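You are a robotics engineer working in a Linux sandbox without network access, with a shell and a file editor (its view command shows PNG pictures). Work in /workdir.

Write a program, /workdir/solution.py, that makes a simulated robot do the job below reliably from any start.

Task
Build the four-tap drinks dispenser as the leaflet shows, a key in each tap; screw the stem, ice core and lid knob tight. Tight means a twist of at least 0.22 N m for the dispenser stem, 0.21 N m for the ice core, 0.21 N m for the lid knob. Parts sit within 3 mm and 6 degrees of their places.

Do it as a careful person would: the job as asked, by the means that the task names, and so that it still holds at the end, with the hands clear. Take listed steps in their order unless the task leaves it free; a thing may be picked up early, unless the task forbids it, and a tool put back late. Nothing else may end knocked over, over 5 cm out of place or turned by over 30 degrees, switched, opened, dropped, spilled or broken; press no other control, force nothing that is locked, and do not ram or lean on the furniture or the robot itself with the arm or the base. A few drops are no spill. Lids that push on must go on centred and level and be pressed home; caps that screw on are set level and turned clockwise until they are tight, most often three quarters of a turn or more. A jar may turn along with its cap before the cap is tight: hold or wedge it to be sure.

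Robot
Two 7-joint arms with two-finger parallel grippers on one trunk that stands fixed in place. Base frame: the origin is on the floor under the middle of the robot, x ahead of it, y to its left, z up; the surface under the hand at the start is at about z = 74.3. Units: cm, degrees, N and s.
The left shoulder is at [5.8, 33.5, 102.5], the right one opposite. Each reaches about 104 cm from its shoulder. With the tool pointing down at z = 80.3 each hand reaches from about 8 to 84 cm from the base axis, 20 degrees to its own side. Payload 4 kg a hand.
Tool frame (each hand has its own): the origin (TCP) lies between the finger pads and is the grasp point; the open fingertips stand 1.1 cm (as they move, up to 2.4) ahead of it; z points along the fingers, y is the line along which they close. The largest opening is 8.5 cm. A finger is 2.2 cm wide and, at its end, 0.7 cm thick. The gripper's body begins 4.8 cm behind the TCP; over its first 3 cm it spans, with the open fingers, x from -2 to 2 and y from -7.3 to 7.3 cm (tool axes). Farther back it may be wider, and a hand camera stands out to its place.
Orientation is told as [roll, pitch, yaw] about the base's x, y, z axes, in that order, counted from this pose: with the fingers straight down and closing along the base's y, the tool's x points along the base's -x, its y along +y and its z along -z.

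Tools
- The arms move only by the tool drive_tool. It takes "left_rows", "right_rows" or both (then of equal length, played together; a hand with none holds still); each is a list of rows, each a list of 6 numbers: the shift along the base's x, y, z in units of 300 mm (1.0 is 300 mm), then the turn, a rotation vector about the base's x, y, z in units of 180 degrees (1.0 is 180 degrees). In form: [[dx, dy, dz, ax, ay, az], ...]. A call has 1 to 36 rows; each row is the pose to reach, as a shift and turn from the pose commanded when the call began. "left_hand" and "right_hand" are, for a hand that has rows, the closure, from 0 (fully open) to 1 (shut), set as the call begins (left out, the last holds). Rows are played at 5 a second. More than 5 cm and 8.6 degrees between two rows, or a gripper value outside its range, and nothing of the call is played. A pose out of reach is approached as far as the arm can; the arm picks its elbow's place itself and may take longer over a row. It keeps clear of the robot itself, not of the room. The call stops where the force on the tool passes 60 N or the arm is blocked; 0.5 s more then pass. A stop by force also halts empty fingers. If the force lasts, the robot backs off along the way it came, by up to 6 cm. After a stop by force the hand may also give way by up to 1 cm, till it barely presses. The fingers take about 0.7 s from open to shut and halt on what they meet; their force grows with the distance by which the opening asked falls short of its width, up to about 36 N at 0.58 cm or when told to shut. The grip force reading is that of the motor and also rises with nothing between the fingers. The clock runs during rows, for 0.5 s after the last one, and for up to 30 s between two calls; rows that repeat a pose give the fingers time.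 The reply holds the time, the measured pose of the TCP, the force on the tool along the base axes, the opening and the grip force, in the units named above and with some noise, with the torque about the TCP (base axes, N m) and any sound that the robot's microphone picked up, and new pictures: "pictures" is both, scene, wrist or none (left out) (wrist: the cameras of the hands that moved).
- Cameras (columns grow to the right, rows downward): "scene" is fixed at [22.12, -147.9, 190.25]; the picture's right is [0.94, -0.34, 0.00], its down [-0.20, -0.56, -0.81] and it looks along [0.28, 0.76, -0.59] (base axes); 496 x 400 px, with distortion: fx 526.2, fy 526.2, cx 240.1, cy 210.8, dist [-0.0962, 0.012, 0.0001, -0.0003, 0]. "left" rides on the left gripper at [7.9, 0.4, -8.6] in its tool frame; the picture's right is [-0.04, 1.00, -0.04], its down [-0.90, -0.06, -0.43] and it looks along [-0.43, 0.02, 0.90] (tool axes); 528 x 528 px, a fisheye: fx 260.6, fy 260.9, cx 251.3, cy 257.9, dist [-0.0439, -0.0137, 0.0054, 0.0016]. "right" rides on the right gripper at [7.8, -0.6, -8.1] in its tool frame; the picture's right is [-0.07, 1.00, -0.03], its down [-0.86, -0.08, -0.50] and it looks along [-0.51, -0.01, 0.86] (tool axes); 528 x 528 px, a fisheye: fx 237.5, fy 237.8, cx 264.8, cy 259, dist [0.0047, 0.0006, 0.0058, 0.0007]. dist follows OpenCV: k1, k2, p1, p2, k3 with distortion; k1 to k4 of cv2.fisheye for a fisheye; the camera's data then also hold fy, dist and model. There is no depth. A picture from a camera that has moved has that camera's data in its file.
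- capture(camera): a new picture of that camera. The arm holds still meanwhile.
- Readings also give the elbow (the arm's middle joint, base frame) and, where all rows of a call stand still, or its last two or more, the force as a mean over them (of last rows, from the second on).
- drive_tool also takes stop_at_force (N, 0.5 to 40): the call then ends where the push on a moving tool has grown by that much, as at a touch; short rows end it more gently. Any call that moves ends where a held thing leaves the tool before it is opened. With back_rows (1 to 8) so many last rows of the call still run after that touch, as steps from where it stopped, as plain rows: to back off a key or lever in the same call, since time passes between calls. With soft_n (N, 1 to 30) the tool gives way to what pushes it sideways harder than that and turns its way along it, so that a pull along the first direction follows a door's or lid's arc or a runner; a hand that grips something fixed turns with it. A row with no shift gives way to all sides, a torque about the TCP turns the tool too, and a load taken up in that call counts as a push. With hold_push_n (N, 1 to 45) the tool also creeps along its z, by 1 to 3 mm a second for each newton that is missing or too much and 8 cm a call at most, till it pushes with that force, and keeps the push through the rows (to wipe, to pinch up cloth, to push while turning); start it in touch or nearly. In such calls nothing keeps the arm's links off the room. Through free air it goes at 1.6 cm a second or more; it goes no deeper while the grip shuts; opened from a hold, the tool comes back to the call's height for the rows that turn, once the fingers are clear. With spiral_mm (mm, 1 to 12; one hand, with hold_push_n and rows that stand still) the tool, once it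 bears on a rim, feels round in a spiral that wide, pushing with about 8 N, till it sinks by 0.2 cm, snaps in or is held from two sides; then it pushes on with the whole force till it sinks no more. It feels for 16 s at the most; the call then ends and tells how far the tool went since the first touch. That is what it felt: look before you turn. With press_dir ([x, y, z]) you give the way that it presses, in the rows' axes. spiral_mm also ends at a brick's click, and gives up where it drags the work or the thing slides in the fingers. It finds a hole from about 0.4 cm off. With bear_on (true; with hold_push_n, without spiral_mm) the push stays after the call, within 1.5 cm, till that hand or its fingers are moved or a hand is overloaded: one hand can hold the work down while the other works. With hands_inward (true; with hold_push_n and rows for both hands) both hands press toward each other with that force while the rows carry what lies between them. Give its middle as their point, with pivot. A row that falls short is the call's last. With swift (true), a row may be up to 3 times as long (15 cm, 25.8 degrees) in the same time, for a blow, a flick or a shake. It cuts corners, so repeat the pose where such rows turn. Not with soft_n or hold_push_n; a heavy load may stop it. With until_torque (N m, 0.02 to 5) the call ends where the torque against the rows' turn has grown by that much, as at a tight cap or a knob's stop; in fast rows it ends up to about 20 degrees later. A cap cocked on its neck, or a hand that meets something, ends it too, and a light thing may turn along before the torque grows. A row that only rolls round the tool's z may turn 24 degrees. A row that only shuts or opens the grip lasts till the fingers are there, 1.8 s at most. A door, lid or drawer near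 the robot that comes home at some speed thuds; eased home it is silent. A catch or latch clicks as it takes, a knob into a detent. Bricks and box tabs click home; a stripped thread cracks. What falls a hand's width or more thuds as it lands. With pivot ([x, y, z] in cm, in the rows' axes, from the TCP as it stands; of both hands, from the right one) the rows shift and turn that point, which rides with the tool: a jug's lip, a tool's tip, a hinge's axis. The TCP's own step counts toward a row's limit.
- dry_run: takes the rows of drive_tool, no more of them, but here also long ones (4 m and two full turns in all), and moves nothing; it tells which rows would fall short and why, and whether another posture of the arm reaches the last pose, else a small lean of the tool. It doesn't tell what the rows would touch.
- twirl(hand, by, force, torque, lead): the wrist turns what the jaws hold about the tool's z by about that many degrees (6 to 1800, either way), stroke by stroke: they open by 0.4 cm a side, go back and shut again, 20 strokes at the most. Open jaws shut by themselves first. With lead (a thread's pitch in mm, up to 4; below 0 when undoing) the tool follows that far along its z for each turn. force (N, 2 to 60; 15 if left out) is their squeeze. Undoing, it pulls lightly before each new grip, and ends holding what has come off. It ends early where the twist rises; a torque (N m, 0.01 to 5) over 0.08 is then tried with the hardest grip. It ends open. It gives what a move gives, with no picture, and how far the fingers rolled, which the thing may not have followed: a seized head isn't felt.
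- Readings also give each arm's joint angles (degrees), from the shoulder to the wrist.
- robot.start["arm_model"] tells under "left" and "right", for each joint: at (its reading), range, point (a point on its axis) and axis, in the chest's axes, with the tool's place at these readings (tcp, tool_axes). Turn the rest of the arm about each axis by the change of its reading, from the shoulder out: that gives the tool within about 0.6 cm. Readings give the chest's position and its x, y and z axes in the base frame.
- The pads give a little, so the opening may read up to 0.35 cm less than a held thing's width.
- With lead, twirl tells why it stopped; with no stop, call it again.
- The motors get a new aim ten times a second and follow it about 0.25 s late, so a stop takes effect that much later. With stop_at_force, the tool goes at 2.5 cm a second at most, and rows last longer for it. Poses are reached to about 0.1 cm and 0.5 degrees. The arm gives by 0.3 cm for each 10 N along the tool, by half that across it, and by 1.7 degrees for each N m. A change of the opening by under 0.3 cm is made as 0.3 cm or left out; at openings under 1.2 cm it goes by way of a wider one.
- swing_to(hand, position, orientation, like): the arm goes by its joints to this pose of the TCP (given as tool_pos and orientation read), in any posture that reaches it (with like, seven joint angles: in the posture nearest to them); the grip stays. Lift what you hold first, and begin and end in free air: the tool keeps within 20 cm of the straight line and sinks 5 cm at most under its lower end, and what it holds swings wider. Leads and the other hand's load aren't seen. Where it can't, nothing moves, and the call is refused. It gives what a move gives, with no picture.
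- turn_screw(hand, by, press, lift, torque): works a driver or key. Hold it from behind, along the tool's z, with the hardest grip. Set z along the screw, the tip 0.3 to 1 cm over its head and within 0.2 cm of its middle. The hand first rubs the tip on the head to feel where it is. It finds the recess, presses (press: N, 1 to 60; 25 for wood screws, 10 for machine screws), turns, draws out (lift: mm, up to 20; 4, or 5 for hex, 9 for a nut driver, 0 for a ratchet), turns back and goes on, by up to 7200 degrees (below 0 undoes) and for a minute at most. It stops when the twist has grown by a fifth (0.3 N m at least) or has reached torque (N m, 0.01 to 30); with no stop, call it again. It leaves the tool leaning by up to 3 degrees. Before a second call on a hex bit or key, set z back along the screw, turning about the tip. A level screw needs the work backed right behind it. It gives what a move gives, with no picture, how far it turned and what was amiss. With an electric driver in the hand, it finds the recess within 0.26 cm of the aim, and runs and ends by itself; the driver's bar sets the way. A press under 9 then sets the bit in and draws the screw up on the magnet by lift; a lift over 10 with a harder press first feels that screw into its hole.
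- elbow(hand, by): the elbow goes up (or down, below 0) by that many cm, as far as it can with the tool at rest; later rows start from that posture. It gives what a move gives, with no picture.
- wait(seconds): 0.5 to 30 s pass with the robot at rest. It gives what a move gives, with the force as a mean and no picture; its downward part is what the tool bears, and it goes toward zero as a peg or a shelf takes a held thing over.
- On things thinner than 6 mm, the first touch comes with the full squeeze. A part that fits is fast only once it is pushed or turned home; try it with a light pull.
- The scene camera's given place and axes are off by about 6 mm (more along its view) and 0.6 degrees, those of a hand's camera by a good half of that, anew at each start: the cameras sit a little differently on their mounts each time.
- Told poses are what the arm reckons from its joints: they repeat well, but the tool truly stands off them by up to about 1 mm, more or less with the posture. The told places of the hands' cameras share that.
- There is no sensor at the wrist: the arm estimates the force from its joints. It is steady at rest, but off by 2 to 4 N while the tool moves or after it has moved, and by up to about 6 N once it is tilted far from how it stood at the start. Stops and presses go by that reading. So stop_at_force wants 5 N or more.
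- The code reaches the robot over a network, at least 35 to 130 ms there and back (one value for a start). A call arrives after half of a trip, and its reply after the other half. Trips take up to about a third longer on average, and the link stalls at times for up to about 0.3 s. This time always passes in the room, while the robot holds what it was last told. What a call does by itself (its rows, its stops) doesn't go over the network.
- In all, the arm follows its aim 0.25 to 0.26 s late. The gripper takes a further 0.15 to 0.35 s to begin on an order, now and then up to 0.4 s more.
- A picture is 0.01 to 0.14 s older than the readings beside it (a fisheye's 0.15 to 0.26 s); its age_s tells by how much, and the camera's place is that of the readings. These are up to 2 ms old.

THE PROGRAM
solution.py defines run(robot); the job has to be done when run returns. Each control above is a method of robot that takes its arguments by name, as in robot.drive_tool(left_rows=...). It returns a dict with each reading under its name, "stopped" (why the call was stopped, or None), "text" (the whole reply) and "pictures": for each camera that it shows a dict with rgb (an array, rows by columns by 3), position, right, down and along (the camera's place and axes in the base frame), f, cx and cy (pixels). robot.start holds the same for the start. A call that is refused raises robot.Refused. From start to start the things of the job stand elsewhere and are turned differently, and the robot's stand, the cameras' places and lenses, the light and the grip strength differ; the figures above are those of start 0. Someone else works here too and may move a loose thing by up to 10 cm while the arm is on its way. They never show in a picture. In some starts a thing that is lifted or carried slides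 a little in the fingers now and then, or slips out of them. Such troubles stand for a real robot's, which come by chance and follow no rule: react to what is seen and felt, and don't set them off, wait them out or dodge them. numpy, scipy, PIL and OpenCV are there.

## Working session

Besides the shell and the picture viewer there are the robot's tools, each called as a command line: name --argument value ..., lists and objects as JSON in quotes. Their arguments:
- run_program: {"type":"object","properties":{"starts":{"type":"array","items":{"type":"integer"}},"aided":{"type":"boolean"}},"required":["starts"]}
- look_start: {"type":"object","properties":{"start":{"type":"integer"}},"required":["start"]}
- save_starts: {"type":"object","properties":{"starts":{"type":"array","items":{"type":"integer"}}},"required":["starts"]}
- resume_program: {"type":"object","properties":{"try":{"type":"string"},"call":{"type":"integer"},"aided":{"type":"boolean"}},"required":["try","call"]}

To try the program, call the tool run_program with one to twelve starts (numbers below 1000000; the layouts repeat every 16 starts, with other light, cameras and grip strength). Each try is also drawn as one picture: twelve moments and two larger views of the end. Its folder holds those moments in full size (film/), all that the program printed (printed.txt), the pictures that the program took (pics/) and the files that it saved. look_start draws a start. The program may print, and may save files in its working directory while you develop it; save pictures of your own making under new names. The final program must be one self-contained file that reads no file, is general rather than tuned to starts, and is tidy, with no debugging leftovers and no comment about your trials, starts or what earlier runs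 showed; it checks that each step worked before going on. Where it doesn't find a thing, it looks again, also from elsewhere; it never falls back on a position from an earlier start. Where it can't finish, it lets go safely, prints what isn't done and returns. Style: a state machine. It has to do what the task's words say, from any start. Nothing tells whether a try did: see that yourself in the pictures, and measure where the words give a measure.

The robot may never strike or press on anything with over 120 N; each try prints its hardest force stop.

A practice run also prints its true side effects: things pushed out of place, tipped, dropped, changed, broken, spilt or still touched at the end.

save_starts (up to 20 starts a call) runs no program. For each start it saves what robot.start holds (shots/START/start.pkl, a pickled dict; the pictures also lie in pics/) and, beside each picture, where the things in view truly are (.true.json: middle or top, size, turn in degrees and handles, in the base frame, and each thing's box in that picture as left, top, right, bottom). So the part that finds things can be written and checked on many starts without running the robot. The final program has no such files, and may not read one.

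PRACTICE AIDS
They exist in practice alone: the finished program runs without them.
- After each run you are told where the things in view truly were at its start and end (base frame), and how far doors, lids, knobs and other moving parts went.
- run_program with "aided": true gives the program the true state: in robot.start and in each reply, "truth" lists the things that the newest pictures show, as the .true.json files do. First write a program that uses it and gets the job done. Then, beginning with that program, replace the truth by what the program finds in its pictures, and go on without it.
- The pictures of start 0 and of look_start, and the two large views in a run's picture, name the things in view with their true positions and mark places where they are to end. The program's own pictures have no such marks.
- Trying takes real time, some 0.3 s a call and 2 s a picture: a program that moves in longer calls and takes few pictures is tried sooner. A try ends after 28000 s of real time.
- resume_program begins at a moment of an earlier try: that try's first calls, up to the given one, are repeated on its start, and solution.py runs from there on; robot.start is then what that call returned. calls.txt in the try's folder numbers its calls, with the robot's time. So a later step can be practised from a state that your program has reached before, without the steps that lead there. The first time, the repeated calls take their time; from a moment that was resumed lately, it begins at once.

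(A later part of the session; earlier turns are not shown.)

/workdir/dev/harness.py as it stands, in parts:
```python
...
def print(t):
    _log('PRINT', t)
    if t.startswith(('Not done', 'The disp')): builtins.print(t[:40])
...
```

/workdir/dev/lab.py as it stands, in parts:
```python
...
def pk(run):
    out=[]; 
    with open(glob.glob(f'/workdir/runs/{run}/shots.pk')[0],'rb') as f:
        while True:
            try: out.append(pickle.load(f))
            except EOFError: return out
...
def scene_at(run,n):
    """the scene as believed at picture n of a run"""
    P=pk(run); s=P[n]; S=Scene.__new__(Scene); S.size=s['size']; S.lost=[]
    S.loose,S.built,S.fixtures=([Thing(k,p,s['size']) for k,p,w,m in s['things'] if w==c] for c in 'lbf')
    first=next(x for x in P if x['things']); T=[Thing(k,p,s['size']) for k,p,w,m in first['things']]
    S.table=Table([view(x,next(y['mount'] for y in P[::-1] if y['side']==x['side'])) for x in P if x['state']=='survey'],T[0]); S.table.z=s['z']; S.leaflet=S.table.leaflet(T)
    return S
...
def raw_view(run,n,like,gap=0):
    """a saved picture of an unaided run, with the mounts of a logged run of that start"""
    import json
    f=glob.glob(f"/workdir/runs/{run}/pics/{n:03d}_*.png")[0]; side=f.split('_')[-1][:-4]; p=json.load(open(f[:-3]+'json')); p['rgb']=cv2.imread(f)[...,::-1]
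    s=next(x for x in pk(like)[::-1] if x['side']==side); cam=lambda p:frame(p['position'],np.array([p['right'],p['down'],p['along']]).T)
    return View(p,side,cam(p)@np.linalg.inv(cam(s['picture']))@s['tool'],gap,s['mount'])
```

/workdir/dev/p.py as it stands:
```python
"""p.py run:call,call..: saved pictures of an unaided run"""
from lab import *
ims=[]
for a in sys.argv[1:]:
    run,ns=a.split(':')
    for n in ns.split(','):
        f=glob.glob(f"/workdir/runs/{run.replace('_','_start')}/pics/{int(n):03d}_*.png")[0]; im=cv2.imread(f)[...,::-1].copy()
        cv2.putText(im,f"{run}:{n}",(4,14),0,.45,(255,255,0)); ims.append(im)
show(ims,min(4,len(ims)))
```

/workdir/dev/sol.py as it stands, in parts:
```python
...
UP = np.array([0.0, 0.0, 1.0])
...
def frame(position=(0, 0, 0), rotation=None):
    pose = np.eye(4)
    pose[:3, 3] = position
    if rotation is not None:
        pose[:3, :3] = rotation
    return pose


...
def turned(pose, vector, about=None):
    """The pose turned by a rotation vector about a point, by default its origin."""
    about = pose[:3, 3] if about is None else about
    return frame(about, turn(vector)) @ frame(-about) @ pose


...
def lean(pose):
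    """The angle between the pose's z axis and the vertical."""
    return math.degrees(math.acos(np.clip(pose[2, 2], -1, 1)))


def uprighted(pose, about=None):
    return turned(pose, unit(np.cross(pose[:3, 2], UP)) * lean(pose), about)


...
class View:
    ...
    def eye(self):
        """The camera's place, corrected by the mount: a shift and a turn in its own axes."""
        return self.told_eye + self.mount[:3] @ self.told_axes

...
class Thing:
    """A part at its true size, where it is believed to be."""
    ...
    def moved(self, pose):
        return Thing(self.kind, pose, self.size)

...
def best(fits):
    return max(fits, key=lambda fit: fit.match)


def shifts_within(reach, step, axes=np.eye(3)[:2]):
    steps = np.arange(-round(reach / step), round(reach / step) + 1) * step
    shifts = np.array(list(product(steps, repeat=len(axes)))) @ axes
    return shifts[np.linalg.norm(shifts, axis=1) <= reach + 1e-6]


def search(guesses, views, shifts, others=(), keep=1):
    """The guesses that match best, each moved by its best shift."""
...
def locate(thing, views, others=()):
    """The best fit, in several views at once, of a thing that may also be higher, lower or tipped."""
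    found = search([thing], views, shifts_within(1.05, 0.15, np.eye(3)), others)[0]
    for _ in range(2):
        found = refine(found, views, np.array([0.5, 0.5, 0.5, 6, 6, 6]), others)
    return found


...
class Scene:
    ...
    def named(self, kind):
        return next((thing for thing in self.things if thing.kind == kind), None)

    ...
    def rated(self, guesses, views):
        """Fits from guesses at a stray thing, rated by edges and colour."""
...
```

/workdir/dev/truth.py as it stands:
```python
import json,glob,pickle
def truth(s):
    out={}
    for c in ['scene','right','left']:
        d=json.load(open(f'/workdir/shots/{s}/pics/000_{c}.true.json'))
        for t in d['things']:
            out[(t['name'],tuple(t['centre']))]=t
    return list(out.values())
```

```bash
cd /workdir/dev; cat src/40_fit.py; cat lab.py; cat resume.py; cat build.sh; cat harness.py
```

```text
# ---------------------------------------------------------------- fitting shapes to pictures

@dataclass(eq=False)
class Thing:
    """A part at its true size, where it is believed to be."""
    kind: str
    pose: np.ndarray
    size: float
    match: float = 0.0

    @property
    def shape(self):
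        return SHAPES[self.kind]

    @property
    def at(self):
        return self.pose[:3, 3]

    @property
    def middle(self):
        return self.point(UP * self.shape.height / 2)

    @property
    def top(self):
        return self.point(UP * self.shape.height)

    @property
    def floor(self):
        """The height of its lowest point."""
        return self.point(self.shape.skin)[:, 2].min()

    @property
    def radius(self):
        """How far it reaches from its middle, seen from above."""
        return np.linalg.norm((self.point(self.shape.skin) - self.middle)[:, :2], axis=1).max()

    @property
    def certain(self):
        """Whether it matches the pictures too well to be something else."""
        faint = self.shape.tint == GLASS or (self.kind == "key" and lean(self.pose) > 45)
        return self.match > (0.31 if faint else 0.42)

    def point(self, local):
        return place(self.pose, np.asarray(local) * self.size)

    def local(self, points):
        return (points - self.at) @ self.pose[:3, :3] / self.size

    def moved(self, pose):
        return Thing(self.kind, pose, self.size)

    def resting(self, spot):
        """The thing as it is turned, resting on a level with its middle over a spot of that level."""
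        return self.moved(shifted(self.pose, spot - np.r_[self.middle[:2], self.floor]))

    def pillars(self):
        """Upright pillars (x, y, radius, top) that together enclose the thing."""
        discs = self.shape.discs
        middles, radii = self.point(discs[:, :3]), discs[:, 6] * self.size
        rise = np.linalg.norm(discs[:, 3:6] @ self.pose[:2, :3].T, axis=1)
        pillars = np.unique(np.c_[middles[:, :2], radii, middles[:, 2] + radii * rise].round(2), axis=0)
        step = pillars[:, None] - pillars
        encloses = (np.linalg.norm(step[..., :2], axis=-1) <= step[..., 2]) & (step[..., 3] >= 0)
        return pillars[encloses.sum(0) == 1]

    def share_inside(self, other):
        """How much of the thing's surface lies inside another thing."""
        skin, eyes = other.local(self.point(self.shape.skin)), 100 * np.vstack([np.eye(3), -np.eye(3)])
        return np.all([other.shape.hides(skin, eye) for eye in eyes], axis=0).mean()

    def edges(self, view, others=()):
        """The edge points that the view shows, and the picture's direction across each."""
        points, tangents = self.shape.edges(self.local(view.eye))
        points, tangents = self.point(points), tangents @ self.pose[:3, :3].T
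        shown = view.sees(points)
        for other in others:
            shown &= ~other.shape.hides(other.local(points), other.local(view.eye))
        points = points[shown]
        along = unit(view.project(points + 0.01 * tangents[shown]) - view.project(points))
        return points, along[:, ::-1] * [1, -1]


def edge_support(view, points, across):
    """For each edge point, from -1 to 1: has the picture an edge of that direction there?"""
    doubled = np.stack([across[:, 0] ** 2 - across[:, 1] ** 2, 2 * across[:, 0] * across[:, 1]], -1)
    return (sample(view.directions, view.project(points)) * doubled).sum(-1)


def match(thing, views, others=()):
    support = np.concatenate([edge_support(view, *thing.edges(view, others)) for view in views])
    return float(support.sum() / (len(support) + 10))


def best(fits):
    return max(fits, key=lambda fit: fit.match)


def shifts_within(reach, step, axes=np.eye(3)[:2]):
    steps = np.arange(-round(reach / step), round(reach / step) + 1) * step
    shifts = np.array(list(product(steps, repeat=len(axes)))) @ axes
    return shifts[np.linalg.norm(shifts, axis=1) <= reach + 1e-6]


def search(guesses, views, shifts, others=(), keep=1):
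    """The guesses that match best, each moved by its best shift."""
    found = []
    for guess in guesses:
        total, count = np.zeros(len(shifts)), 10
        for view in views:
            points, across = guess.edges(view, others)
            thin = slice(None, None, len(points) // 150 + 1)
            total += edge_support(view, points[thin] + shifts[:, None], across[thin]).sum(1)
            count += len(points[thin])
        found.append(guess.moved(shifted(guess.pose, shifts[total.argmax()])))
        found[-1].match = total.max() / count
    return sorted(found, key=lambda thing: -thing.match)[:keep]


def pixel_slopes(view, points):
    """How each point's pixel moves with its place: an array of 2 x 3 matrices."""
    return np.stack([view.project(points + 0.01 * e) - view.project(points) for e in np.eye(3)], -1) / 0.01


def motions(points, pivot, axes=np.eye(3)):
    """How points move per cm along, and per degree about, three axes: 3 x 6 matrices."""
    slides = np.broadcast_to(axes.T, (len(points), 3, 3))
    turns = np.stack([np.cross(axis, points - pivot) for axis in axes], -1)
    return np.concatenate([slides, np.radians(turns)], -1)


def edge_offsets(view, points, across, reach):
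    """How many pixels off the nearest clear edge lies from each point, and how clear it is."""
    steps = np.arange(-2 * reach - 1, 2 * reach + 1.1, 0.5)
    line = view.project(points)[:, None] + steps[:, None] * across[:, None]
    along = (across[:, ::-1] * [1, -1])[:, None]
    profile = sum(sample(view.smooth, line + k * along) for k in (-1.2, 0, 1.2)) / 3
    slope = np.linalg.norm(profile[:, 2:] - profile[:, :-2], axis=-1)
    before, here, after = slope[:, :-2], slope[:, 1:-1], slope[:, 2:]
    clear = here ** 2 / (here ** 2 + (view.grain + 1.5) ** 2)
    appeal = clear * here ** 0.4 * np.exp(-0.5 * (steps[2:-2] / reach) ** 2) * ((here >= before) & (here > after))
    peak = np.arange(len(points)), appeal.argmax(1)
    fine = 0.25 * (before - after)[peak] / np.minimum((before + after - 2 * here)[peak], -1e-6)
    return steps[2:-2][peak[1]] + np.clip(fine, -0.25, 0.25), clear[peak] * (appeal[peak] > 0)


def refine(thing, views, spread, others=(), axes=np.eye(3), pivot=None):
    """Move a thing onto the pictures' edges; spread tells how freely it may shift and turn."""
    pivot = thing.middle if pivot is None else pivot
    stiffness, moved = 1 / np.maximum(spread, 1e-4) ** 2, np.zeros(6)
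    for reach in (2.0, 1.5, 1.0, 1.0):
        normal, pull = np.diag(stiffness), -stiffness * moved
        for view in views:
            points, across = thing.edges(view, others)
            if len(points):
                offset, clear = edge_offsets(view, points, across, reach)
                rows = np.einsum("ni,nij,njk->nk", across, pixel_slopes(view, points), motions(points, pivot, axes))
                weight = clear / (1 + (offset / (0.6 * reach)) ** 2) ** 2
                normal, pull = normal + (rows.T * weight) @ rows, pull + (rows.T * weight) @ offset
        step = np.linalg.solve(normal, pull)
        moved += step
        thing = thing.moved(shifted(turned(thing.pose, step[3:] @ axes, pivot), step[:3] @ axes))
        pivot = pivot + step[:3] @ axes
    thing.match = match(thing, views, others)
    return thing


def settle(thing, views, reach, others=()):
    """The best fit of a resting thing within a level distance of where it is believed to be."""
    step = 1.3 * min(np.linalg.norm(view.eye - thing.middle) / view.focal[0] for view in views)
    turns = thing.shape.turns * np.array([0, -0.5, 0.5]) if thing.shape.folds else [0]
    guesses = [thing.moved(turned(thing.pose, UP * angle)) for angle in turns]
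    found = search(guesses, views, shifts_within(reach, step), others)[0]
    return refine(found, views, np.array([0.3, 0.3, 0, 0, 0, 3]), others)


def locate(thing, views, others=()):
    """The best fit, in several views at once, of a thing that may also be higher, lower or tipped."""
    found = search([thing], views, shifts_within(1.05, 0.15, np.eye(3)), others)[0]
    for _ in range(2):
        found = refine(found, views, np.array([0.5, 0.5, 0.5, 6, 6, 6]), others)
    return found


def level_or_cocked(lid, view):
    """The fit of a lid as it is given, unless the view shows clearly that one side rides on the rim."""
    guesses = [lid.moved(turned(lid.pose, 4 * heading(a), lid.at + 4.3 * heading(a - 90))) for a in range(0, 360, 30)]
    level, *cocked = [refine(guess, [view], np.array([0.2, 0.2, 0.3, 1, 1, 0]))
                      for guess in [lid] + search(guesses, [view], shifts_within(0.6, 0.07), keep=3)]
    return best(cocked) if best(cocked).match > level.match + 0.05 else lid


def refit_held(thing, view, pivot, play):
    """A held thing as it was, unless the view shows that it has slid down or swung about the pivot.

    The play tells how far it can do so, along and about: the pads, the closing line, the vertical.
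    """
    closing, play = view.tool[:3, 1], np.array(play, float)
    axes = np.array([unit(np.cross(closing, UP)), closing, UP])
    shares = np.array(list(product(*[np.linspace(-1, 1, 25) if free else [0] for free in play])))
    shares = shares[shares[:, 2] < 0.2]
    slides, swings = (shares * play)[:, :3] @ axes, (shares * play)[:, 3:] @ axes
    points, across = thing.edges(view)
    tried = pivot + slides[:, None] + (points - pivot) @ turn(-swings)
    n = np.argmax(edge_support(view, tried, across).mean(1) - 0.06 * np.linalg.norm(shares, axis=1))
    found = thing.moved(shifted(turned(thing.pose, swings[n], pivot), slides[n]))
    found = refine(found, [view], play / 10, (), axes, pivot + slides[n])
    doubt = min(0.01 + 0.3 * np.linalg.norm(shares[n]), 0.07)
    return found if found.match > match(thing, [view]) + doubt else thing


def best_views(thing, views, count):
    """The nearest views that show nearly all of a thing."""
    skin = thing.point(thing.shape.skin[::3])
    showing = [view for view in views if view.sees(skin).mean() > 0.85]
    return sorted(showing, key=lambda view: np.linalg.norm(view.eye - thing.middle))[:count]


import sys,pickle,glob,os; sys.path.insert(0,'/workdir/dev')
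from sol import *
import sol
np.set_printoptions(precision=2,suppress=True,linewidth=200)
def shots(run): return pickle.load(open(f'/workdir/runs/{run}/shots.pkl','rb'))
def view(s,mount=np.zeros(6)):
    if 'picture' in s: return View(s['picture'],s['side'],s['tool'],s['gap'],mount)
    h=s['cam']; r=s['read']
    return View(s,h,frame(r[h+'_tool_pos'],Rotation.from_euler('xyz',r[h+'_orientation'],degrees=True).as_matrix()@FINGERS_DOWN),r[h+'_finger_gap'],mount)
def show(ims,n,name='m'):
    ims=[np.clip(i,0,255).astype(np.uint8) for i in ims]; ims=[i if i.ndim==3 else np.dstack([i]*3) for i in ims]
    h=max(i.shape[0] for i in ims); w=max(i.shape[1] for i in ims)
    ims=[cv2.copyMakeBorder(i,0,h-i.shape[0],0,w-i.shape[1],0) for i in ims]
    while len(ims)%n: ims.append(np.zeros_like(ims[0]))
    cv2.imwrite(f'/workdir/pics/{name}.png',np.vstack([np.hstack(ims[i:i+n]) for i in range(0,len(ims),n)])[...,::-1])
NAMES={'dispenser foot':'foot','drip pan':'drip pan','drip grid':'drip grid','tap ring':'tap ring','tap key':'key','rubber seal':'seal','glass globe':'globe','strainer ring':'strainer','dispenser lid':'lid','dispenser stem':'stem','ice core':'ice core','lid knob':'knob','key block':'key block'}
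from truth import truth
def true_size(s):
    T={t['name']:t for t in truth(s)}; T0={t['name']:t for t in truth(0)}
    f=lambda T:sum(T[n]['size'][0] for n in('drip pan','drip grid','tap ring','dispenser foot','dispenser lid','glass globe'))+T['ice core']['size'][2]+T['dispenser stem']['size'][2]
    return f(T)/f(T0)
def true_things(tr,size):
    return [Thing(NAMES[t['name']],frame([*t['centre'][:2],t['foot_top_z'][0]],turn(UP*t['yaw'])),size) for t in tr if t['name'] in NAMES]
def overlay(v,things,px=440,others=(),pad=14):
    P=np.vstack([v.project(t.point(t.shape.skin)) for t in things[:1]]); lo=P.min(0)-pad; hi=P.max(0)+pad; w=(hi-lo).max(); lo=(lo+hi)/2-w/2; k=px/w
    im=cv2.warpAffine(v.rgb,np.array([[k,0,-lo[0]*k],[0,k,-lo[1]*k]]),(px,px),flags=cv2.INTER_CUBIC); im=np.clip(im,0,255).astype(np.uint8)
    for t,col in zip(things,[(255,0,255),(0,255,255),(255,0,0)]*9):
        for p in v.project(t.edges(v,[o for o in others if o is not t])[0]): cv2.circle(im,tuple(np.round((p-lo)*k*8).astype(int)),8,col,-1,cv2.LINE_AA,3)
    return im
def pk(run):
    out=[]; 
    with open(glob.glob(f'/workdir/runs/{run}/shots.pk')[0],'rb') as f:
        while True:
            try: out.append(pickle.load(f))
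            except EOFError: return out
_shots=shots
def shots(run): return _shots(run) if os.path.exists(f'/workdir/runs/{run}/shots.pkl') else [s for s in pk(run) if s['state']=='survey']
def pv(s): return view(s,s['mount'])
def mine(s):
    t=[Thing(k,p,s['size']) for k,p,w,m in s['things'] if m]
    if t and s['held'] is not None: t[0].pose=s['tool']@s['held']
    return t
class FakeRobot:
    start=pickle.load(open('/workdir/shots/0/start.pkl','rb'))
def scene_at(run,n):
    """the scene as believed at picture n of a run"""
    P=pk(run); s=P[n]; S=Scene.__new__(Scene); S.size=s['size']; S.lost=[]
    S.loose,S.built,S.fixtures=([Thing(k,p,s['size']) for k,p,w,m in s['things'] if w==c] for c in 'lbf')
    first=next(x for x in P if x['things']); T=[Thing(k,p,s['size']) for k,p,w,m in first['things']]
    S.table=Table([view(x,next(y['mount'] for y in P[::-1] if y['side']==x['side'])) for x in P if x['state']=='survey'],T[0]); S.table.z=s['z']; S.leaflet=S.table.leaflet(T)
    return S
def thrown_scene(run,n):
    S=scene_at(run,n); T=[t for s in pk(run)[n:n+3] for t in s['truth'] if t['name']=='tap key']
    S.loose=[t for t in S.loose if t.kind!='key']; S.built=[t for t in S.built if t.kind!='key' or any(np.linalg.norm(x['centre']-t.middle)<1.5 for x in T)]
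    return S
def raw_view(run,n,like,gap=0):
    """a saved picture of an unaided run, with the mounts of a logged run of that start"""
    import json
    f=glob.glob(f"/workdir/runs/{run}/pics/{n:03d}_*.png")[0]; side=f.split('_')[-1][:-4]; p=json.load(open(f[:-3]+'json')); p['rgb']=cv2.imread(f)[...,::-1]
    s=next(x for x in pk(like)[::-1] if x['side']==side); cam=lambda p:frame(p['position'],np.array([p['right'],p['down'],p['along']]).T)
    return View(p,side,cam(p)@np.linalg.inv(cam(s['picture']))@s['tool'],gap,s['mount'])
"""resume.py run n [state] [drops]: solution.py that goes on from picture n of a run; prints the call to resume from"""
from lab import *
import base64,zlib,subprocess
run=sys.argv[1].replace('_','_start'); n=int(sys.argv[2]); P=pk(run); s=P[n]; S=scene_at(run,n)
mounts={x['side']:x['mount'].tolist() for x in P}
things=[(k,p.tolist(),'b' if m and s['state']=='check' else w) for k,p,w,m in s['things']]
if os.environ.get('SCENE'):
    Z=pickle.load(open(os.environ['SCENE'],'rb')); things=[(t.kind,t.pose.tolist(),c) for c,L in zip('lbf',(Z.loose,Z.built,Z.fixtures)) for t in L]
D=dict(things=things,size=float(s['size']),z=float(s['z']),margins=S.table.margins.round(1).tolist(),leaflet=S.leaflet.tolist(),mounts=mounts,side=s['side'])
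subprocess.run(['./build.sh','dev']+sys.argv[4:])
open('/workdir/solution.py','a').write(f'''
import base64,zlib
def run(robot):
    D=pickle.loads(zlib.decompress(base64.b64decode({base64.b64encode(zlib.compress(pickle.dumps(D)))!r})))
    robot.start.setdefault('arm_model',{{s:{{'point':[0,[5.8,y,0]]}} for s,y in(('left',33.5),('right',-33.5))}})
    _ST['rng']=np.random.default_rng({np.random.randint(999)}); _ST['drops']=list(_DROPS)
    b=Builder(robot); S=b.scene=Scene.__new__(Scene); S.size=D['size']; S.lost=[]; S.leaflet=np.array(D['leaflet'])
    S.loose,S.built,S.fixtures=([Thing(k,np.array(p),S.size) for k,p,w in D['things'] if w==c] for c in 'lbf')
    S.table=Table.__new__(Table); S.table.z=D['z']; S.table.margins=np.array(D['margins'],np.float32)
    for a in b.body.arms:
        a.mount[:]=D['mounts'][a.side]; a.ask_gap(a.gap)
        if a.side==D['side']: b.arm=a
        b.body.reply=dict(b.body.reply,pictures=robot.capture(camera=a.side)['pictures']); _view(a)
    b.shaken={bool(os.environ.get('SHAKEN'))}; b.planner=Planner(S,b.body.arms); b.survey=lambda:State.{(sys.argv[3:] or ['PLAN'])[0]}
    _plan=b.plan; b.plan=lambda: State.DONE if b.progress>={os.environ.get('UNTIL',99)} else _plan()
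    b.run()
''')
print('resume from call',s['call'],s['state'],s['kind']); print(subprocess.run(f"grep -E '^ *{s['call']}\\b' /workdir/runs/{run}/calls.txt | cut -c1-150; grep -E ' c{s['call']} ' /workdir/runs/{run}/log.txt | cut -c1-60",shell=True,capture_output=True,text=True).stdout)
#!/bin/sh
# build.sh: dev/sol.py only; build.sh dev ['stem,key' [n]]: solution.py with harness (drops n of these kinds); build.sh final: clean solution.py
cd /workdir && cat dev/src/*.py > dev/sol.py
[ "$1" = dev ] && cat dev/sol.py dev/harness.py > solution.py && echo "_DROPS, _NDROPS = '$2'.split(','), ${3:-99}" >> solution.py
[ "$1" = final ] && cp dev/sol.py solution.py
python -m py_compile dev/sol.py; rm -rf dev/__pycache__


# ================================================================ practice harness (not part of the program)
import pickle, os, traceback, time as _time
_LOG = open('log.txt', 'w', buffering=1)
_NAMES = {'dispenser foot':'foot','tap key':'key','rubber seal':'seal','glass globe':'globe','strainer ring':'strainer','dispenser lid':'lid','dispenser stem':'stem','lid knob':'knob'}
np.set_printoptions(precision=2, suppress=True, linewidth=200)
import builtins
def _log(*a): builtins.print(*a, file=_LOG)
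def print(t):
    _log('PRINT', t)
    if t.startswith(('Not done', 'The disp')): builtins.print(t[:40])
_ST = dict(n=0, shots=0, b=None, state='', truth=None)
_call = Body.call
def call(self, control, **a):
    _ST['n'] += 1
    try: return _call(self, control, **a)
    finally:
        r = self.reply; h = a.get('hand') or ('right' if 'right_rows' in a else 'left')
        if r.get('pictures'): _ST['truth'] = r.get('truth')
        extra = {k: v for k, v in r.items() if not k.startswith(('left', 'right', 'chest', 'time_s', 'text', 'truth', 'pictures', 'stopped', 'stops so', 'arm_model'))}
        opts = {k: v for k, v in a.items() if not k.startswith(('left', 'right', 'pictures', 'hand', 'like', 'position', 'orientation'))}
        _log(f"   c{_ST['n']} t{r['time_s']} {h[0]} {len(a.get(h + '_rows', [])) or control} {opts or ''} {r[h + '_tool_pos']} {r[h + '_orientation']} F{r[h + '_ft_force']} T{r[h + '_ft_torque']} g{r[h + '_finger_gap']}/{r[h + '_grasp_force']} q{np.round(r[h + '_joint angles']).astype(int).tolist()} {r['stopped'] or ''} {extra or ''}".replace(', ', ' '))
Body.call = call
_view = Arm.view
def view(self):
    b = _ST['b']; v = _view(self); v.number = _ST['shots']; _ST['shots'] += 1
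    with open('shots.pk', 'ab') as f:
        pickle.dump(dict(side=self.side, picture=dict(self.body.reply['pictures'][self.side]), tool=self.pose, gap=self.gap, truth=self.body.reply.get('truth'), mount=self.mount.copy(), state=_ST['state'], call=_ST['n'],
                         kind=b.move.thing.kind if b.move else None, held=b.held, goal=b.move.goal if b.move else None, size=b.scene.size if b.scene else 1, z=b.scene.table.z if b.scene else 0,
                         things=[(t.kind, t.pose, 'b' if t in b.scene.built else 'l' if t in b.scene.loose else 'f', bool(b.move) and t is b.move.thing) for t in b.scene.things] if b.scene else []), f)
    return v
Arm.view = view
def _err(t):
    c = [x for x in _ST['truth'] or [] if _NAMES.get(x['name'], x['name']) == t.kind]
    if not c: return ''
    x = min(c, key=lambda x: np.linalg.norm(x['centre'] - t.middle))
    return f"err{t.middle - x['centre']} tilt {x['tilt']}"
_settle = settle
def settle(thing, views, *a, **k):
    r = _settle(thing, views, *a, **k)
    if _ST['state'] not in ('survey', 'find') and (not _ST.get('rev') or r.match < .3): _log(f"   fit v{[v.number for v in views]} {r.kind} m{r.match:.2f} d{r.at - thing.at} {_err(r)}")
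    return r
_review = Scene.review
def review(self, *a):
    _ST['rev'] = 1; _review(self, *a); _ST['rev'] = 0
Scene.review = review
_refit = refit_held
def refit_held(thing, view, *a):
    r = _refit(thing, view, *a); R = view.tool[:3, :3]
    _log(f"   hold v{view.number} {r.kind} m{match(thing, [view]):.2f} {_err(thing)}" + ('' if r is thing else f" SLID m{r.match:.2f} d{(r.middle - thing.middle) @ R} a{turn_vector(r.pose[:3, :3] @ thing.pose[:3, :3].T) @ R} {_err(r)}"))
    return r
def _wrap(name):
    f = getattr(Builder, name)
    def g(self):
        _ST['b'] = self; _ST['state'] = name; t0 = _time.process_time()
        try: r = f(self)
        except Exception as e:
            _log(f'!! {name} {self.step.kind}: {e!r}')
            if not isinstance(e, Setback): _log(traceback.format_exc())
            raise
        m = self.move
        if name == 'survey': _log('SURVEY', round(self.scene.size, 3), round(self.scene.table.z, 2), [a.mount for a in self.body.arms], ' '.join(f'{t.kind[-4:]} {t.match:.2f}' for t in self.scene.things))
        elif name == 'plan' and r is State.APPROACH: _log(f"PLAN {m.thing.kind} {m.arm.side} {m.thing.at} -> {'seat' if m.to_seat else 'spot'} {m.goal[:3, 3]} tilt {np.linalg.norm(yaw_and_tilt(m.grip)[1]):.0f} cost {m.cost:.1f}")
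        elif name in ('find', 'recover'): _log(f' {name.upper()} -> {r.name} cpu {_time.process_time() - t0:.0f}')
        return r
    setattr(Builder, name, g)
for _s in State:
    if hasattr(Builder, _s.name.lower()): _wrap(_s.name.lower())
_regain = Scene.regain
def regain(self, views):
    before = list(self.things); _regain(self, views)
    for t in self.things:
        if t not in before: _log(f" FOUND v{[v.number for v in views]} {t.kind} m{t.match:.2f} lean {lean(t.pose):.0f} rise {t.floor - self.table.z:.1f} {_err(t)}")
Scene.regain = regain
_play = Body.play
def play(self, paths, pictures='none', **o):
    b = _ST['b']
    if 'rng' not in _ST:
        _ST['rng'] = np.random.default_rng(int(np.asarray(self.robot.start['pictures']['scene']['rgb']).sum())); _ST['drops'] = list(_ST['rng'].permutation(_DROPS))[:_NDROPS]
    if _ST['state'] == 'aim' and b.move.thing.kind in _ST['drops'] and lean(b.origin) < 4 and len(paths[b.arm]) > 6:
        rng, arm, path = _ST['rng'], b.arm, paths[b.arm]; _ST['drops'].remove(b.move.thing.kind)
        k = int(rng.integers(2, min(9, len(path) - 2)))
        tip = turned(path[k], heading(rng.uniform(0, 360)) * rng.choice([0, 8, 20]))
        _play(self, {arm: path[:k + 1] + straight(path[k], tip)})
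        arm.ask_gap(b.move.width + 1.5)
        try: _play(self, {arm: [shifted(tip, (path[k + 1] - path[k])[:3, 3] * s) for s in (0.5, 1, 1.5)] + [shifted(tip, (path[k + 1] - path[k])[:3, 3] * 1.5)] * 3})
        except Slipped: pass
        _log(f'DROP {b.move.thing.kind} row {k} from {b.carried().at}')
        raise Slipped('dropped')
    return _play(self, paths, pictures, **o)
Body.play = play
_rk = Scene.review_keys
def review_keys(self, views):
    _ST['state'] = 'find'; _rk(self, views); _ST['state'] = 'inspect'; ring = self.named('tap ring'); T = _ST['truth'] or []
    r = [t for t in T if t['name'] == 'tap ring']
    _log(f" KEYS v{[v.number for v in views]} ring {wrap(bearing(ring.pose[:3, 0]) - r[0]['yaw'], 90) if r else 0:.1f}", *[f"{bearing(k.at - ring.at):.0f}:{wrap(bearing(k.pose[:3, 0]) - bearing(ring.pose[:3, 0]), 90):.1f}/" + ''.join(f"{wrap(t['yaw'] - r[0]['yaw'], 90):.0f}" for t in T if r and t['name'] == 'tap key' and np.linalg.norm(t['centre'] - k.middle) < 1) for k in self.built if k.kind == 'key'])
Scene.review_keys = review_keys
```

```bash
cd /workdir/dev; ls ../runs/071_start121/pics | grep png | tr '\n' ' ' | cut -c1-2200; echo; sed -n 180,205p ../runs/071_start121/calls.txt | cut -c1-220
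```

```text
000_left.png 000_right.png 000_scene.png 005_left.png 005_right.png 006_left.png 006_right.png 007_left.png 007_right.png 009_left.png 009_right.png 010_left.png 010_right.png 012_left.png 012_right.png 013_left.png 013_right.png 017_right.png 021_right.png 023_right.png 024_right.png 030_right.png 031_right.png 035_right.png 036_right.png 038_right.png 044_right.png 047_left.png 048_left.png 052_left.png 053_left.png 055_left.png 061_left.png 064_right.png 067_right.png 069_right.png 070_right.png 075_right.png 077_right.png 079_left.png 081_left.png 082_left.png 085_right.png 086_right.png 089_right.png 091_right.png 092_right.png 133_right.png 134_right.png 138_right.png 139_right.png 140_right.png 146_right.png 147_right.png 150_right.png 151_right.png 152_right.png 157_right.png 158_right.png 159_right.png 162_right.png 163_right.png 164_right.png 169_right.png 170_right.png 171_right.png 174_right.png 175_right.png 176_right.png 181_right.png 185_right.png 186_right.png 187_right.png 191_right.png 192_right.png 193_right.png 197_right.png 198_right.png 202_right.png 203_right.png 204_right.png 208_right.png 211_right.png 212_right.png 213_right.png 215_right.png 216_right.png 217_right.png 218_right.png 219_right.png 221_right.png 222_right.png 223_right.png 224_right.png 225_right.png 226_right.png 228_right.png 229_right.png 230_right.png 231_right.png 232_right.png 233_right.png 234_right.png 237_left.png 238_left.png 239_left.png 240_left.png 241_left.png 242_left.png 244_left.png 245_left.png 246_left.png 247_left.png 248_left.png 249_left.png 252_right.png 253_right.png 254_right.png 255_right.png 256_right.png 257_right.png 258_right.png 259_right.png 261_right.png 262_right.png 263_right.png 264_right.png 267_right.png 269_right.png 270_right.png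 271_right.png 272_right.png 273_right.png 275_left.png 276_left.png 277_left.png 279_left.png 280_left.png 281_left.png 282_left.png 283_left.png 284_left.png 285_left.png 286_left.png 288_left.png 291_right.png 292_right.png 293_right.png 294_right.png 295_right.png 296_right.png 297_right.png 299_right.png 300_right.png 301_right.png 302_right.png 303_right.png 304_right.png 305_right.png 306_right.png 3

180 569.8 s drive_tool
181 580.1 s drive_tool
182 582.9 s drive_tool
183 585.8 s drive_tool
184 595.6 s drive_tool
185 598.2 s drive_tool
186 600.8 s drive_tool
187 610.0 s drive_tool
188 612.8 s drive_tool
189 615.7 s drive_tool
190 624.3 s drive_tool
191 626.9 s drive_tool
192 629.8 s drive_tool
193 638.2 s drive_tool
194 642.2 s drive_tool
195 645.2 s drive_tool
196 648.0 s drive_tool
197 659.2 s drive_tool
198 661.6 s drive_tool
199 664.3 s drive_tool
200 673.4 s drive_tool
201 676.8 s drive_tool
202 679.6 s drive_tool
203 687.5 s drive_tool
204 690.3 s drive_tool
205 693.1 s drive_tool
```

```bash
cd /workdir/dev; cat src/60_arms.py; grep -l "FIND" ../runs/*/log.txt | wc -l; nproc
```

```text
# ---------------------------------------------------------------- the arms

UPPER_ARM, FOREARM = 42.1, 31.4
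EASY_REACH, FULL_REACH = 69.0, 72.0
EASY_BURDEN, FULL_BURDEN = 33.0, 36.2
ROLL_LIMIT = 150.0
ROW_SHIFT, ROW_TURN, ROW_ROLL, ROWS_A_CALL = 4.4, 7.8, 22.0, 36


def yaw_and_tilt(pose):
    """A tool pose's yaw, and the level rotation vector by which it is tilted before that."""
    rotation = pose[:3, :3] @ FINGERS_DOWN
    yaw = math.degrees(math.atan2(rotation[1, 0] - rotation[0, 1], rotation[0, 0] + rotation[1, 1]))
    return yaw, turn_vector(turn(-UP * yaw) @ rotation)


def yaw_between(start, end):
    return abs(wrap(yaw_and_tilt(end)[0] - yaw_and_tilt(start)[0]))


def wrist_of(poses):
    return poses[..., :3, 3] - WRIST_BACK * poses[..., :3, 2]


def between(start, goal, shares, spin=None):
    """Poses on the way from start to goal: the wrist goes straight and a held part stays upright."""
    (yaw, tilt), (end_yaw, end_tilt) = yaw_and_tilt(start), yaw_and_tilt(goal)
    spin = wrap(end_yaw - yaw) if spin is None else spin
    shares = np.asarray(shares, float)[:, None]
    poses = np.tile(np.eye(4), (len(shares), 1, 1))
    poses[:, :3, :3] = turn(UP * (yaw + spin * shares)) @ turn(tilt + (end_tilt - tilt) * shares) @ FINGERS_DOWN
    poses[:, :3, 3] = wrist_of(start) + (wrist_of(goal) - wrist_of(start)) * shares + WRIST_BACK * poses[:, :3, 2]
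    poses[:, 2, 3] = start[2, 3] + (goal[2, 3] - start[2, 3]) * shares[:, 0]
    return poses


def eased(way):
    """Rows' poses that gather speed and lose it again along a way, a function from shares to poses."""
    shares = np.linspace(0, 1, 121)
    probe = way(shares)
    shift = np.linalg.norm(np.diff(probe[:, :3, 3], axis=0), axis=1)
    angle = np.linalg.norm(turn_vector(probe[1:, :3, :3] @ probe[:-1, :3, :3].transpose(0, 2, 1)), axis=1)
    lengths, speeds = np.r_[0, np.cumsum(np.maximum(shift / ROW_SHIFT, angle / ROW_TURN))], []
    while sum(speeds) < lengths[-1] - 0.004:
        count = len(speeds) + 1
        speeds = [min(1.0, 0.22 + 0.39 * min(k, count - 1 - k)) for k in range(count)]
    return list(way(np.interp(np.cumsum(speeds) * lengths[-1] / sum(speeds), lengths, shares))) if speeds else []


def straight(*poses):
    """Rows' poses from the first of the poses through all the others."""
    return [row for start, goal in zip(poses, poses[1:]) for row in eased(partial(between, start, goal))]


def rolled(pose, angle, step=ROW_ROLL, pitch=0.0):
    """Rows' poses that roll the tool round its z, and follow a thread of some pitch along it."""
    return [pose @ frame(a / 360 * pitch * UP, turn(a * UP))
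            for a in np.linspace(0, angle, int(abs(angle) / step) + 2)[1:]]


def helix(pose, radius, depth):
    """Rows' poses that circle round a pose as they sink slowly, and end under it."""
    return [shifted(pose, radius * min(1, n / 4, 35 - n) * heading(60 * n) - depth * n / 35 * UP) for n in range(1, 36)]


def arch(heights):
    """The lowest curve without a dip that lies over all the heights."""
    curve = np.array(heights)
    for i, j in combinations(range(len(heights)), 2):
        curve[i:j + 1] = np.maximum(curve[i:j + 1], np.linspace(heights[i], heights[j], j - i + 1))
    return curve


class Body:
    """The robot, with its latest readings."""

    def __init__(self, robot):
        self.robot, self.reply = robot, robot.start
        self.arms = [Arm(self, "left"), Arm(self, "right")]

    def call(self, control, **arguments):
        try:
            self.reply = getattr(self.robot, control)(**arguments)
        except self.robot.Refused as refusal:
            raise Setback(f"{control} was refused: {refusal}") from refusal
        return self.reply["stopped"]

    def play(self, paths, pictures="none", **options):
        """Take arms through lists of poses, together. Returns why they stopped early, if they did."""
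        count = max(len(path) for path in paths.values())
        paths = {arm: path + [path[-1]] * (count - len(path)) for arm, path in paths.items()}
        for first in range(0, count, ROWS_A_CALL):
            last = min(first + ROWS_A_CALL, count)
            for arm, path in paths.items():
                options[f"{arm.side}_hand"] = arm.closure
                options[f"{arm.side}_rows"] = [arm.row(pose) for pose in path[first:last]]
            stopped = self.call("drive_tool", pictures=pictures if last == count else "none", **options)
            for arm, path in paths.items():
                arm.track(arm.pose if stopped else path[last - 1])
            if stopped and "left the tool" in stopped:
                raise Slipped("it slipped out of the fingers")
            if stopped:
                return stopped
        return None


class Arm:
    """One arm with its gripper and camera."""

    def __init__(self, body, side):
        self.body, self.side = body, side
        self.outward = 1 if side == "left" else -1
        self.shoulder = np.add(body.reply["chest position"], body.reply["arm_model"][side]["point"][1])
        self.mount = np.zeros(6)
        self.closure = 0.0
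        self.aim = self.pose
        self.last_view = None

    def read(self, name):
        return np.array(self.body.reply[f"{self.side}_{name}"], float)

    @property
    def pose(self):
        rotation = Rotation.from_euler("xyz", self.read("orientation"), degrees=True).as_matrix()
        return frame(self.read("tool_pos"), rotation @ FINGERS_DOWN)

    @property
    def gap(self):
        return round(float(np.clip(self.read("finger_gap"), 0, FULL_GAP)), 2)

    @property
    def roll(self):
        """How far the last joint stands from its middle, anticlockwise as seen from above."""
        return -self.outward * self.read("joint angles")[6]

    @property
    def twisted(self):
        """Whether the shoulder has wound itself toward the end of its range, or the wrist is bent backward."""
        yaw, pitch, *_, bend, _ = self.read("joint angles")
        return abs(yaw) > (110 if pitch > 12 else 50) or bend < -20

    def row(self, pose):
        """A pose as a shift and a turn from the one that the arm was last told."""
        return np.r_[(pose - self.aim)[:3, 3] / 30, turn_vector(pose[:3, :3] @ self.aim[:3, :3].T) / 180].tolist()

    def track(self, told):
        """Keep the aim between the pose told and the one measured, which friction puts a little off."""
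        strayed = np.linalg.norm((self.pose - told)[:3, 3]) > 0.15
        self.aim = between(told, self.pose, [1.0 if strayed else 0.5])[0]

    def ask_gap(self, gap):
        self.closure = float(np.clip(1 - gap / FULL_GAP, 0, 1))

    def posture(self, poses):
        """With the elbow up: the wrist's distance, the forearm's direction, and the wrist's bend and roll."""
        span = wrist_of(poses) - self.shoulder
        reach = np.linalg.norm(span, axis=-1)
        cosine = (FOREARM ** 2 + reach ** 2 - UPPER_ARM ** 2) / (2 * FOREARM * reach)
        slope = np.arcsin(span[..., 2] / reach) - np.arccos(np.clip(cosine, -1, 1))
        forearm = unit(span * [1, 1, 0]) * np.cos(slope)[..., None] + UP * np.sin(slope)[..., None]
        bend = np.degrees(np.arccos(np.clip((forearm * poses[..., :3, 2]).sum(-1), -1, 1)))
        roll = np.degrees(np.arctan2(poses[..., 1, 0], poses[..., 0, 0]) - np.arctan2(span[..., 1], span[..., 0]))
        return reach, forearm, bend, wrap(roll + 12 * self.outward)

    def burden(self, poses, weight):
        """The torque in N m that the shoulder bears with a weight in the hand."""
        wrist = wrist_of(poses)
        joints = (wrist - FOREARM * self.posture(poses)[1], wrist, poses[..., :3, 3])
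        levers = [np.linalg.norm((joint - self.shoulder)[..., :2], axis=-1) / 100 for joint in joints]
        return 19.4 * levers[0] + 19.5 * levers[1] + (10.8 + weight) * levers[2]

    def spin_to(self, goal):
        """The change of yaw to the goal that stays within the wrist's range."""
        joints = self.read("joint angles")
        roll = self.roll - self.outward * joints[4] * math.cos(math.radians(joints[5]))
        rough = self.posture(goal)[3] - roll
        return rough + wrap(yaw_and_tilt(goal)[0] - yaw_and_tilt(self.pose)[0] - rough)

    def within_reach(self, poses, reach):
        """The poses, drawn level toward the shoulder where the wrist would be farther off than this."""
        span, poses = wrist_of(poses) - self.shoulder, poses.copy()
        beyond = np.hypot(span[..., :1], span[..., 1:2]) - np.sqrt(reach ** 2 - span[..., 2:] ** 2)
        poses[..., :2, 3] -= unit(span[..., :2]) * np.maximum(beyond, 0)
        return poses

    def leaned(self, pose, reach, about=None):
        """The pose, leaned about a point toward the shoulder if the wrist would be farther off than this."""
        axis = heading(bearing(pose[:3, 3] - self.shoulder) - 90)
        poses = [turned(pose, angle * axis, about) for angle in range(26)]
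        return next((pose for pose in poses if self.posture(pose)[0] < reach), poses[-1])

    def route(self, goal, balls, pillars, margin=2.0):
        """Rows' poses that rise, cross over everything on the way and come straight down on the goal."""
        start, shares = self.aim, np.linspace(0, 1, 41)
        level = partial(between, start, goal, spin=self.spin_to(goal))
        heights = level(shares)[:, 2, 3]

        def across(at):
            poses = level(at)
            poses[:, 2, 3] = np.interp(at, shares, heights)
            return self.within_reach(poses, FULL_REACH + 0.5)

        for _ in range(2):
            heights = arch(heights + np.maximum(lift_needed(across(shares), balls, pillars, margin), 0))
        first, last = across([0, 1])
        return straight(start, first) + eased(across) + straight(last, goal) + [goal]

    def swing(self, pose, joints):
        """Go to a pose by the joints, in the posture nearest to the given one."""
        orientation = Rotation.from_matrix(pose[:3, :3] @ FINGERS_DOWN).as_euler("xyz", degrees=True)
        self.body.call("swing_to", hand=self.side, position=pose[:3, 3].tolist(), orientation=orientation.tolist(),
                       like=joints)
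        self.aim = self.pose

    def follow(self, path, **options):
        return self.body.play({self: path}, **options)

    def stay(self, rows, **options):
        return self.follow([self.aim] * rows, **options)

    def sink(self, depth, aside=0.0, step=0.2):
        """Go down gently, till something is touched."""
        self.follow([shifted(self.aim, aside - z * UP) for z in np.arange(step / 2, depth, step)], stop_at_force=6)

    def view(self):
        """The picture that came with the latest call."""
        self.last_view = View(self.body.reply["pictures"][self.side], self.side, self.pose, self.gap, self.mount)
        return self.last_view

    def go(self, path, **options):
        """Follow a path through free air."""
        if stopped := self.follow(path, **options):
            raise Setback(f"the {self.side} arm was stopped: {stopped}")

    def look(self, path):
        """Follow a path through free air and take a picture at its end."""
        self.go(path + path[-1:], pictures="wrist")
        return self.view()


74
2
```

```bash
cd /workdir/dev; python p.py 071_121:198,202,203,204
```

```text
(no output)
```

View /workdir/pics/m.png

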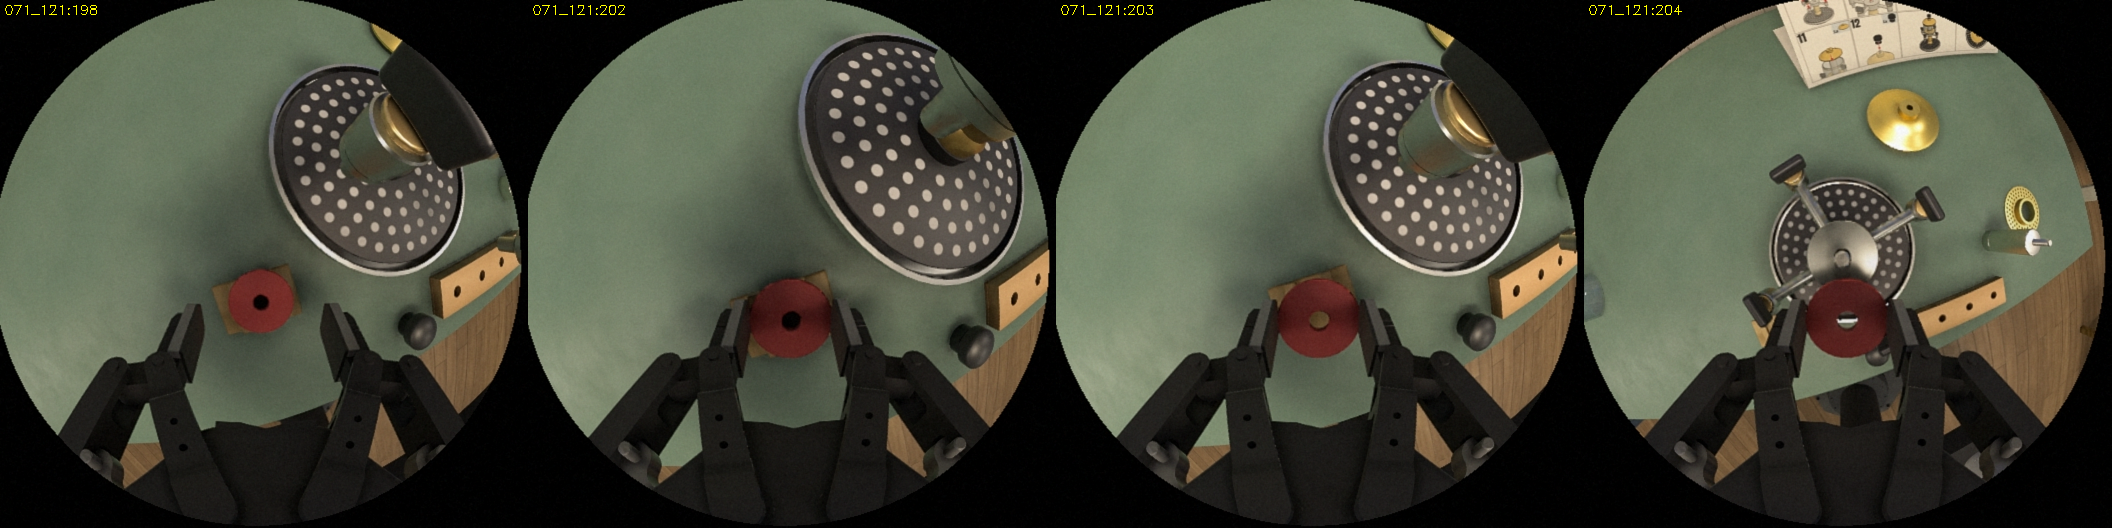

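```bash
cd /workdir/dev; cat > t_seat.py <<'E'
from lab import *
like='066_start105'; P=pk(like)
n=next(i for i,s in enumerate(P) if s['kind']=='seal' and s['state']=='aim')
S=scene_at(like,n); S.loose=[t for t in S.loose if t.kind!='seal']
ring=S.named('tap ring')
for ns in ((211,212,213),(215,216,217)):
    V=[raw_view('071_start121',k,like) for k in ns]
    r=best([locate(g,V) for g in search([ring.moved(turned(ring.pose,UP*a)) for a in range(0,90,4)],V,shifts_within(3,0.25,np.eye(3)),keep=3)])
    print('ring',r.match,r.at-ring.at)
    ch=uprighted(r.pose,r.at)@np.linalg.inv(ring.pose)
    for t in S.built: t.pose=ch@t.pose
    seat=frame(ring.at+(13.2-9.6)*S.size*UP)
    for f in S.rated([Thing('seal',seat,S.size)],V): print(ns,f.match,f.at-seat[:3,3],lean(f.pose))
E
timeout 500 python t_seat.py
```

```text
ring 0.3436550676697117 [-0.42 -0.27  0.03]
(211, 212, 213) 0.7661346195200565 [ 0.18  0.01 -0.05] 0.0
ring 0.3067578587849182 [-0.06  0.37 -0.01]
(215, 216, 217) 0.7282464873498421 [ 0.18 -0.13  0.01] 1.2074182697257333e-06
```

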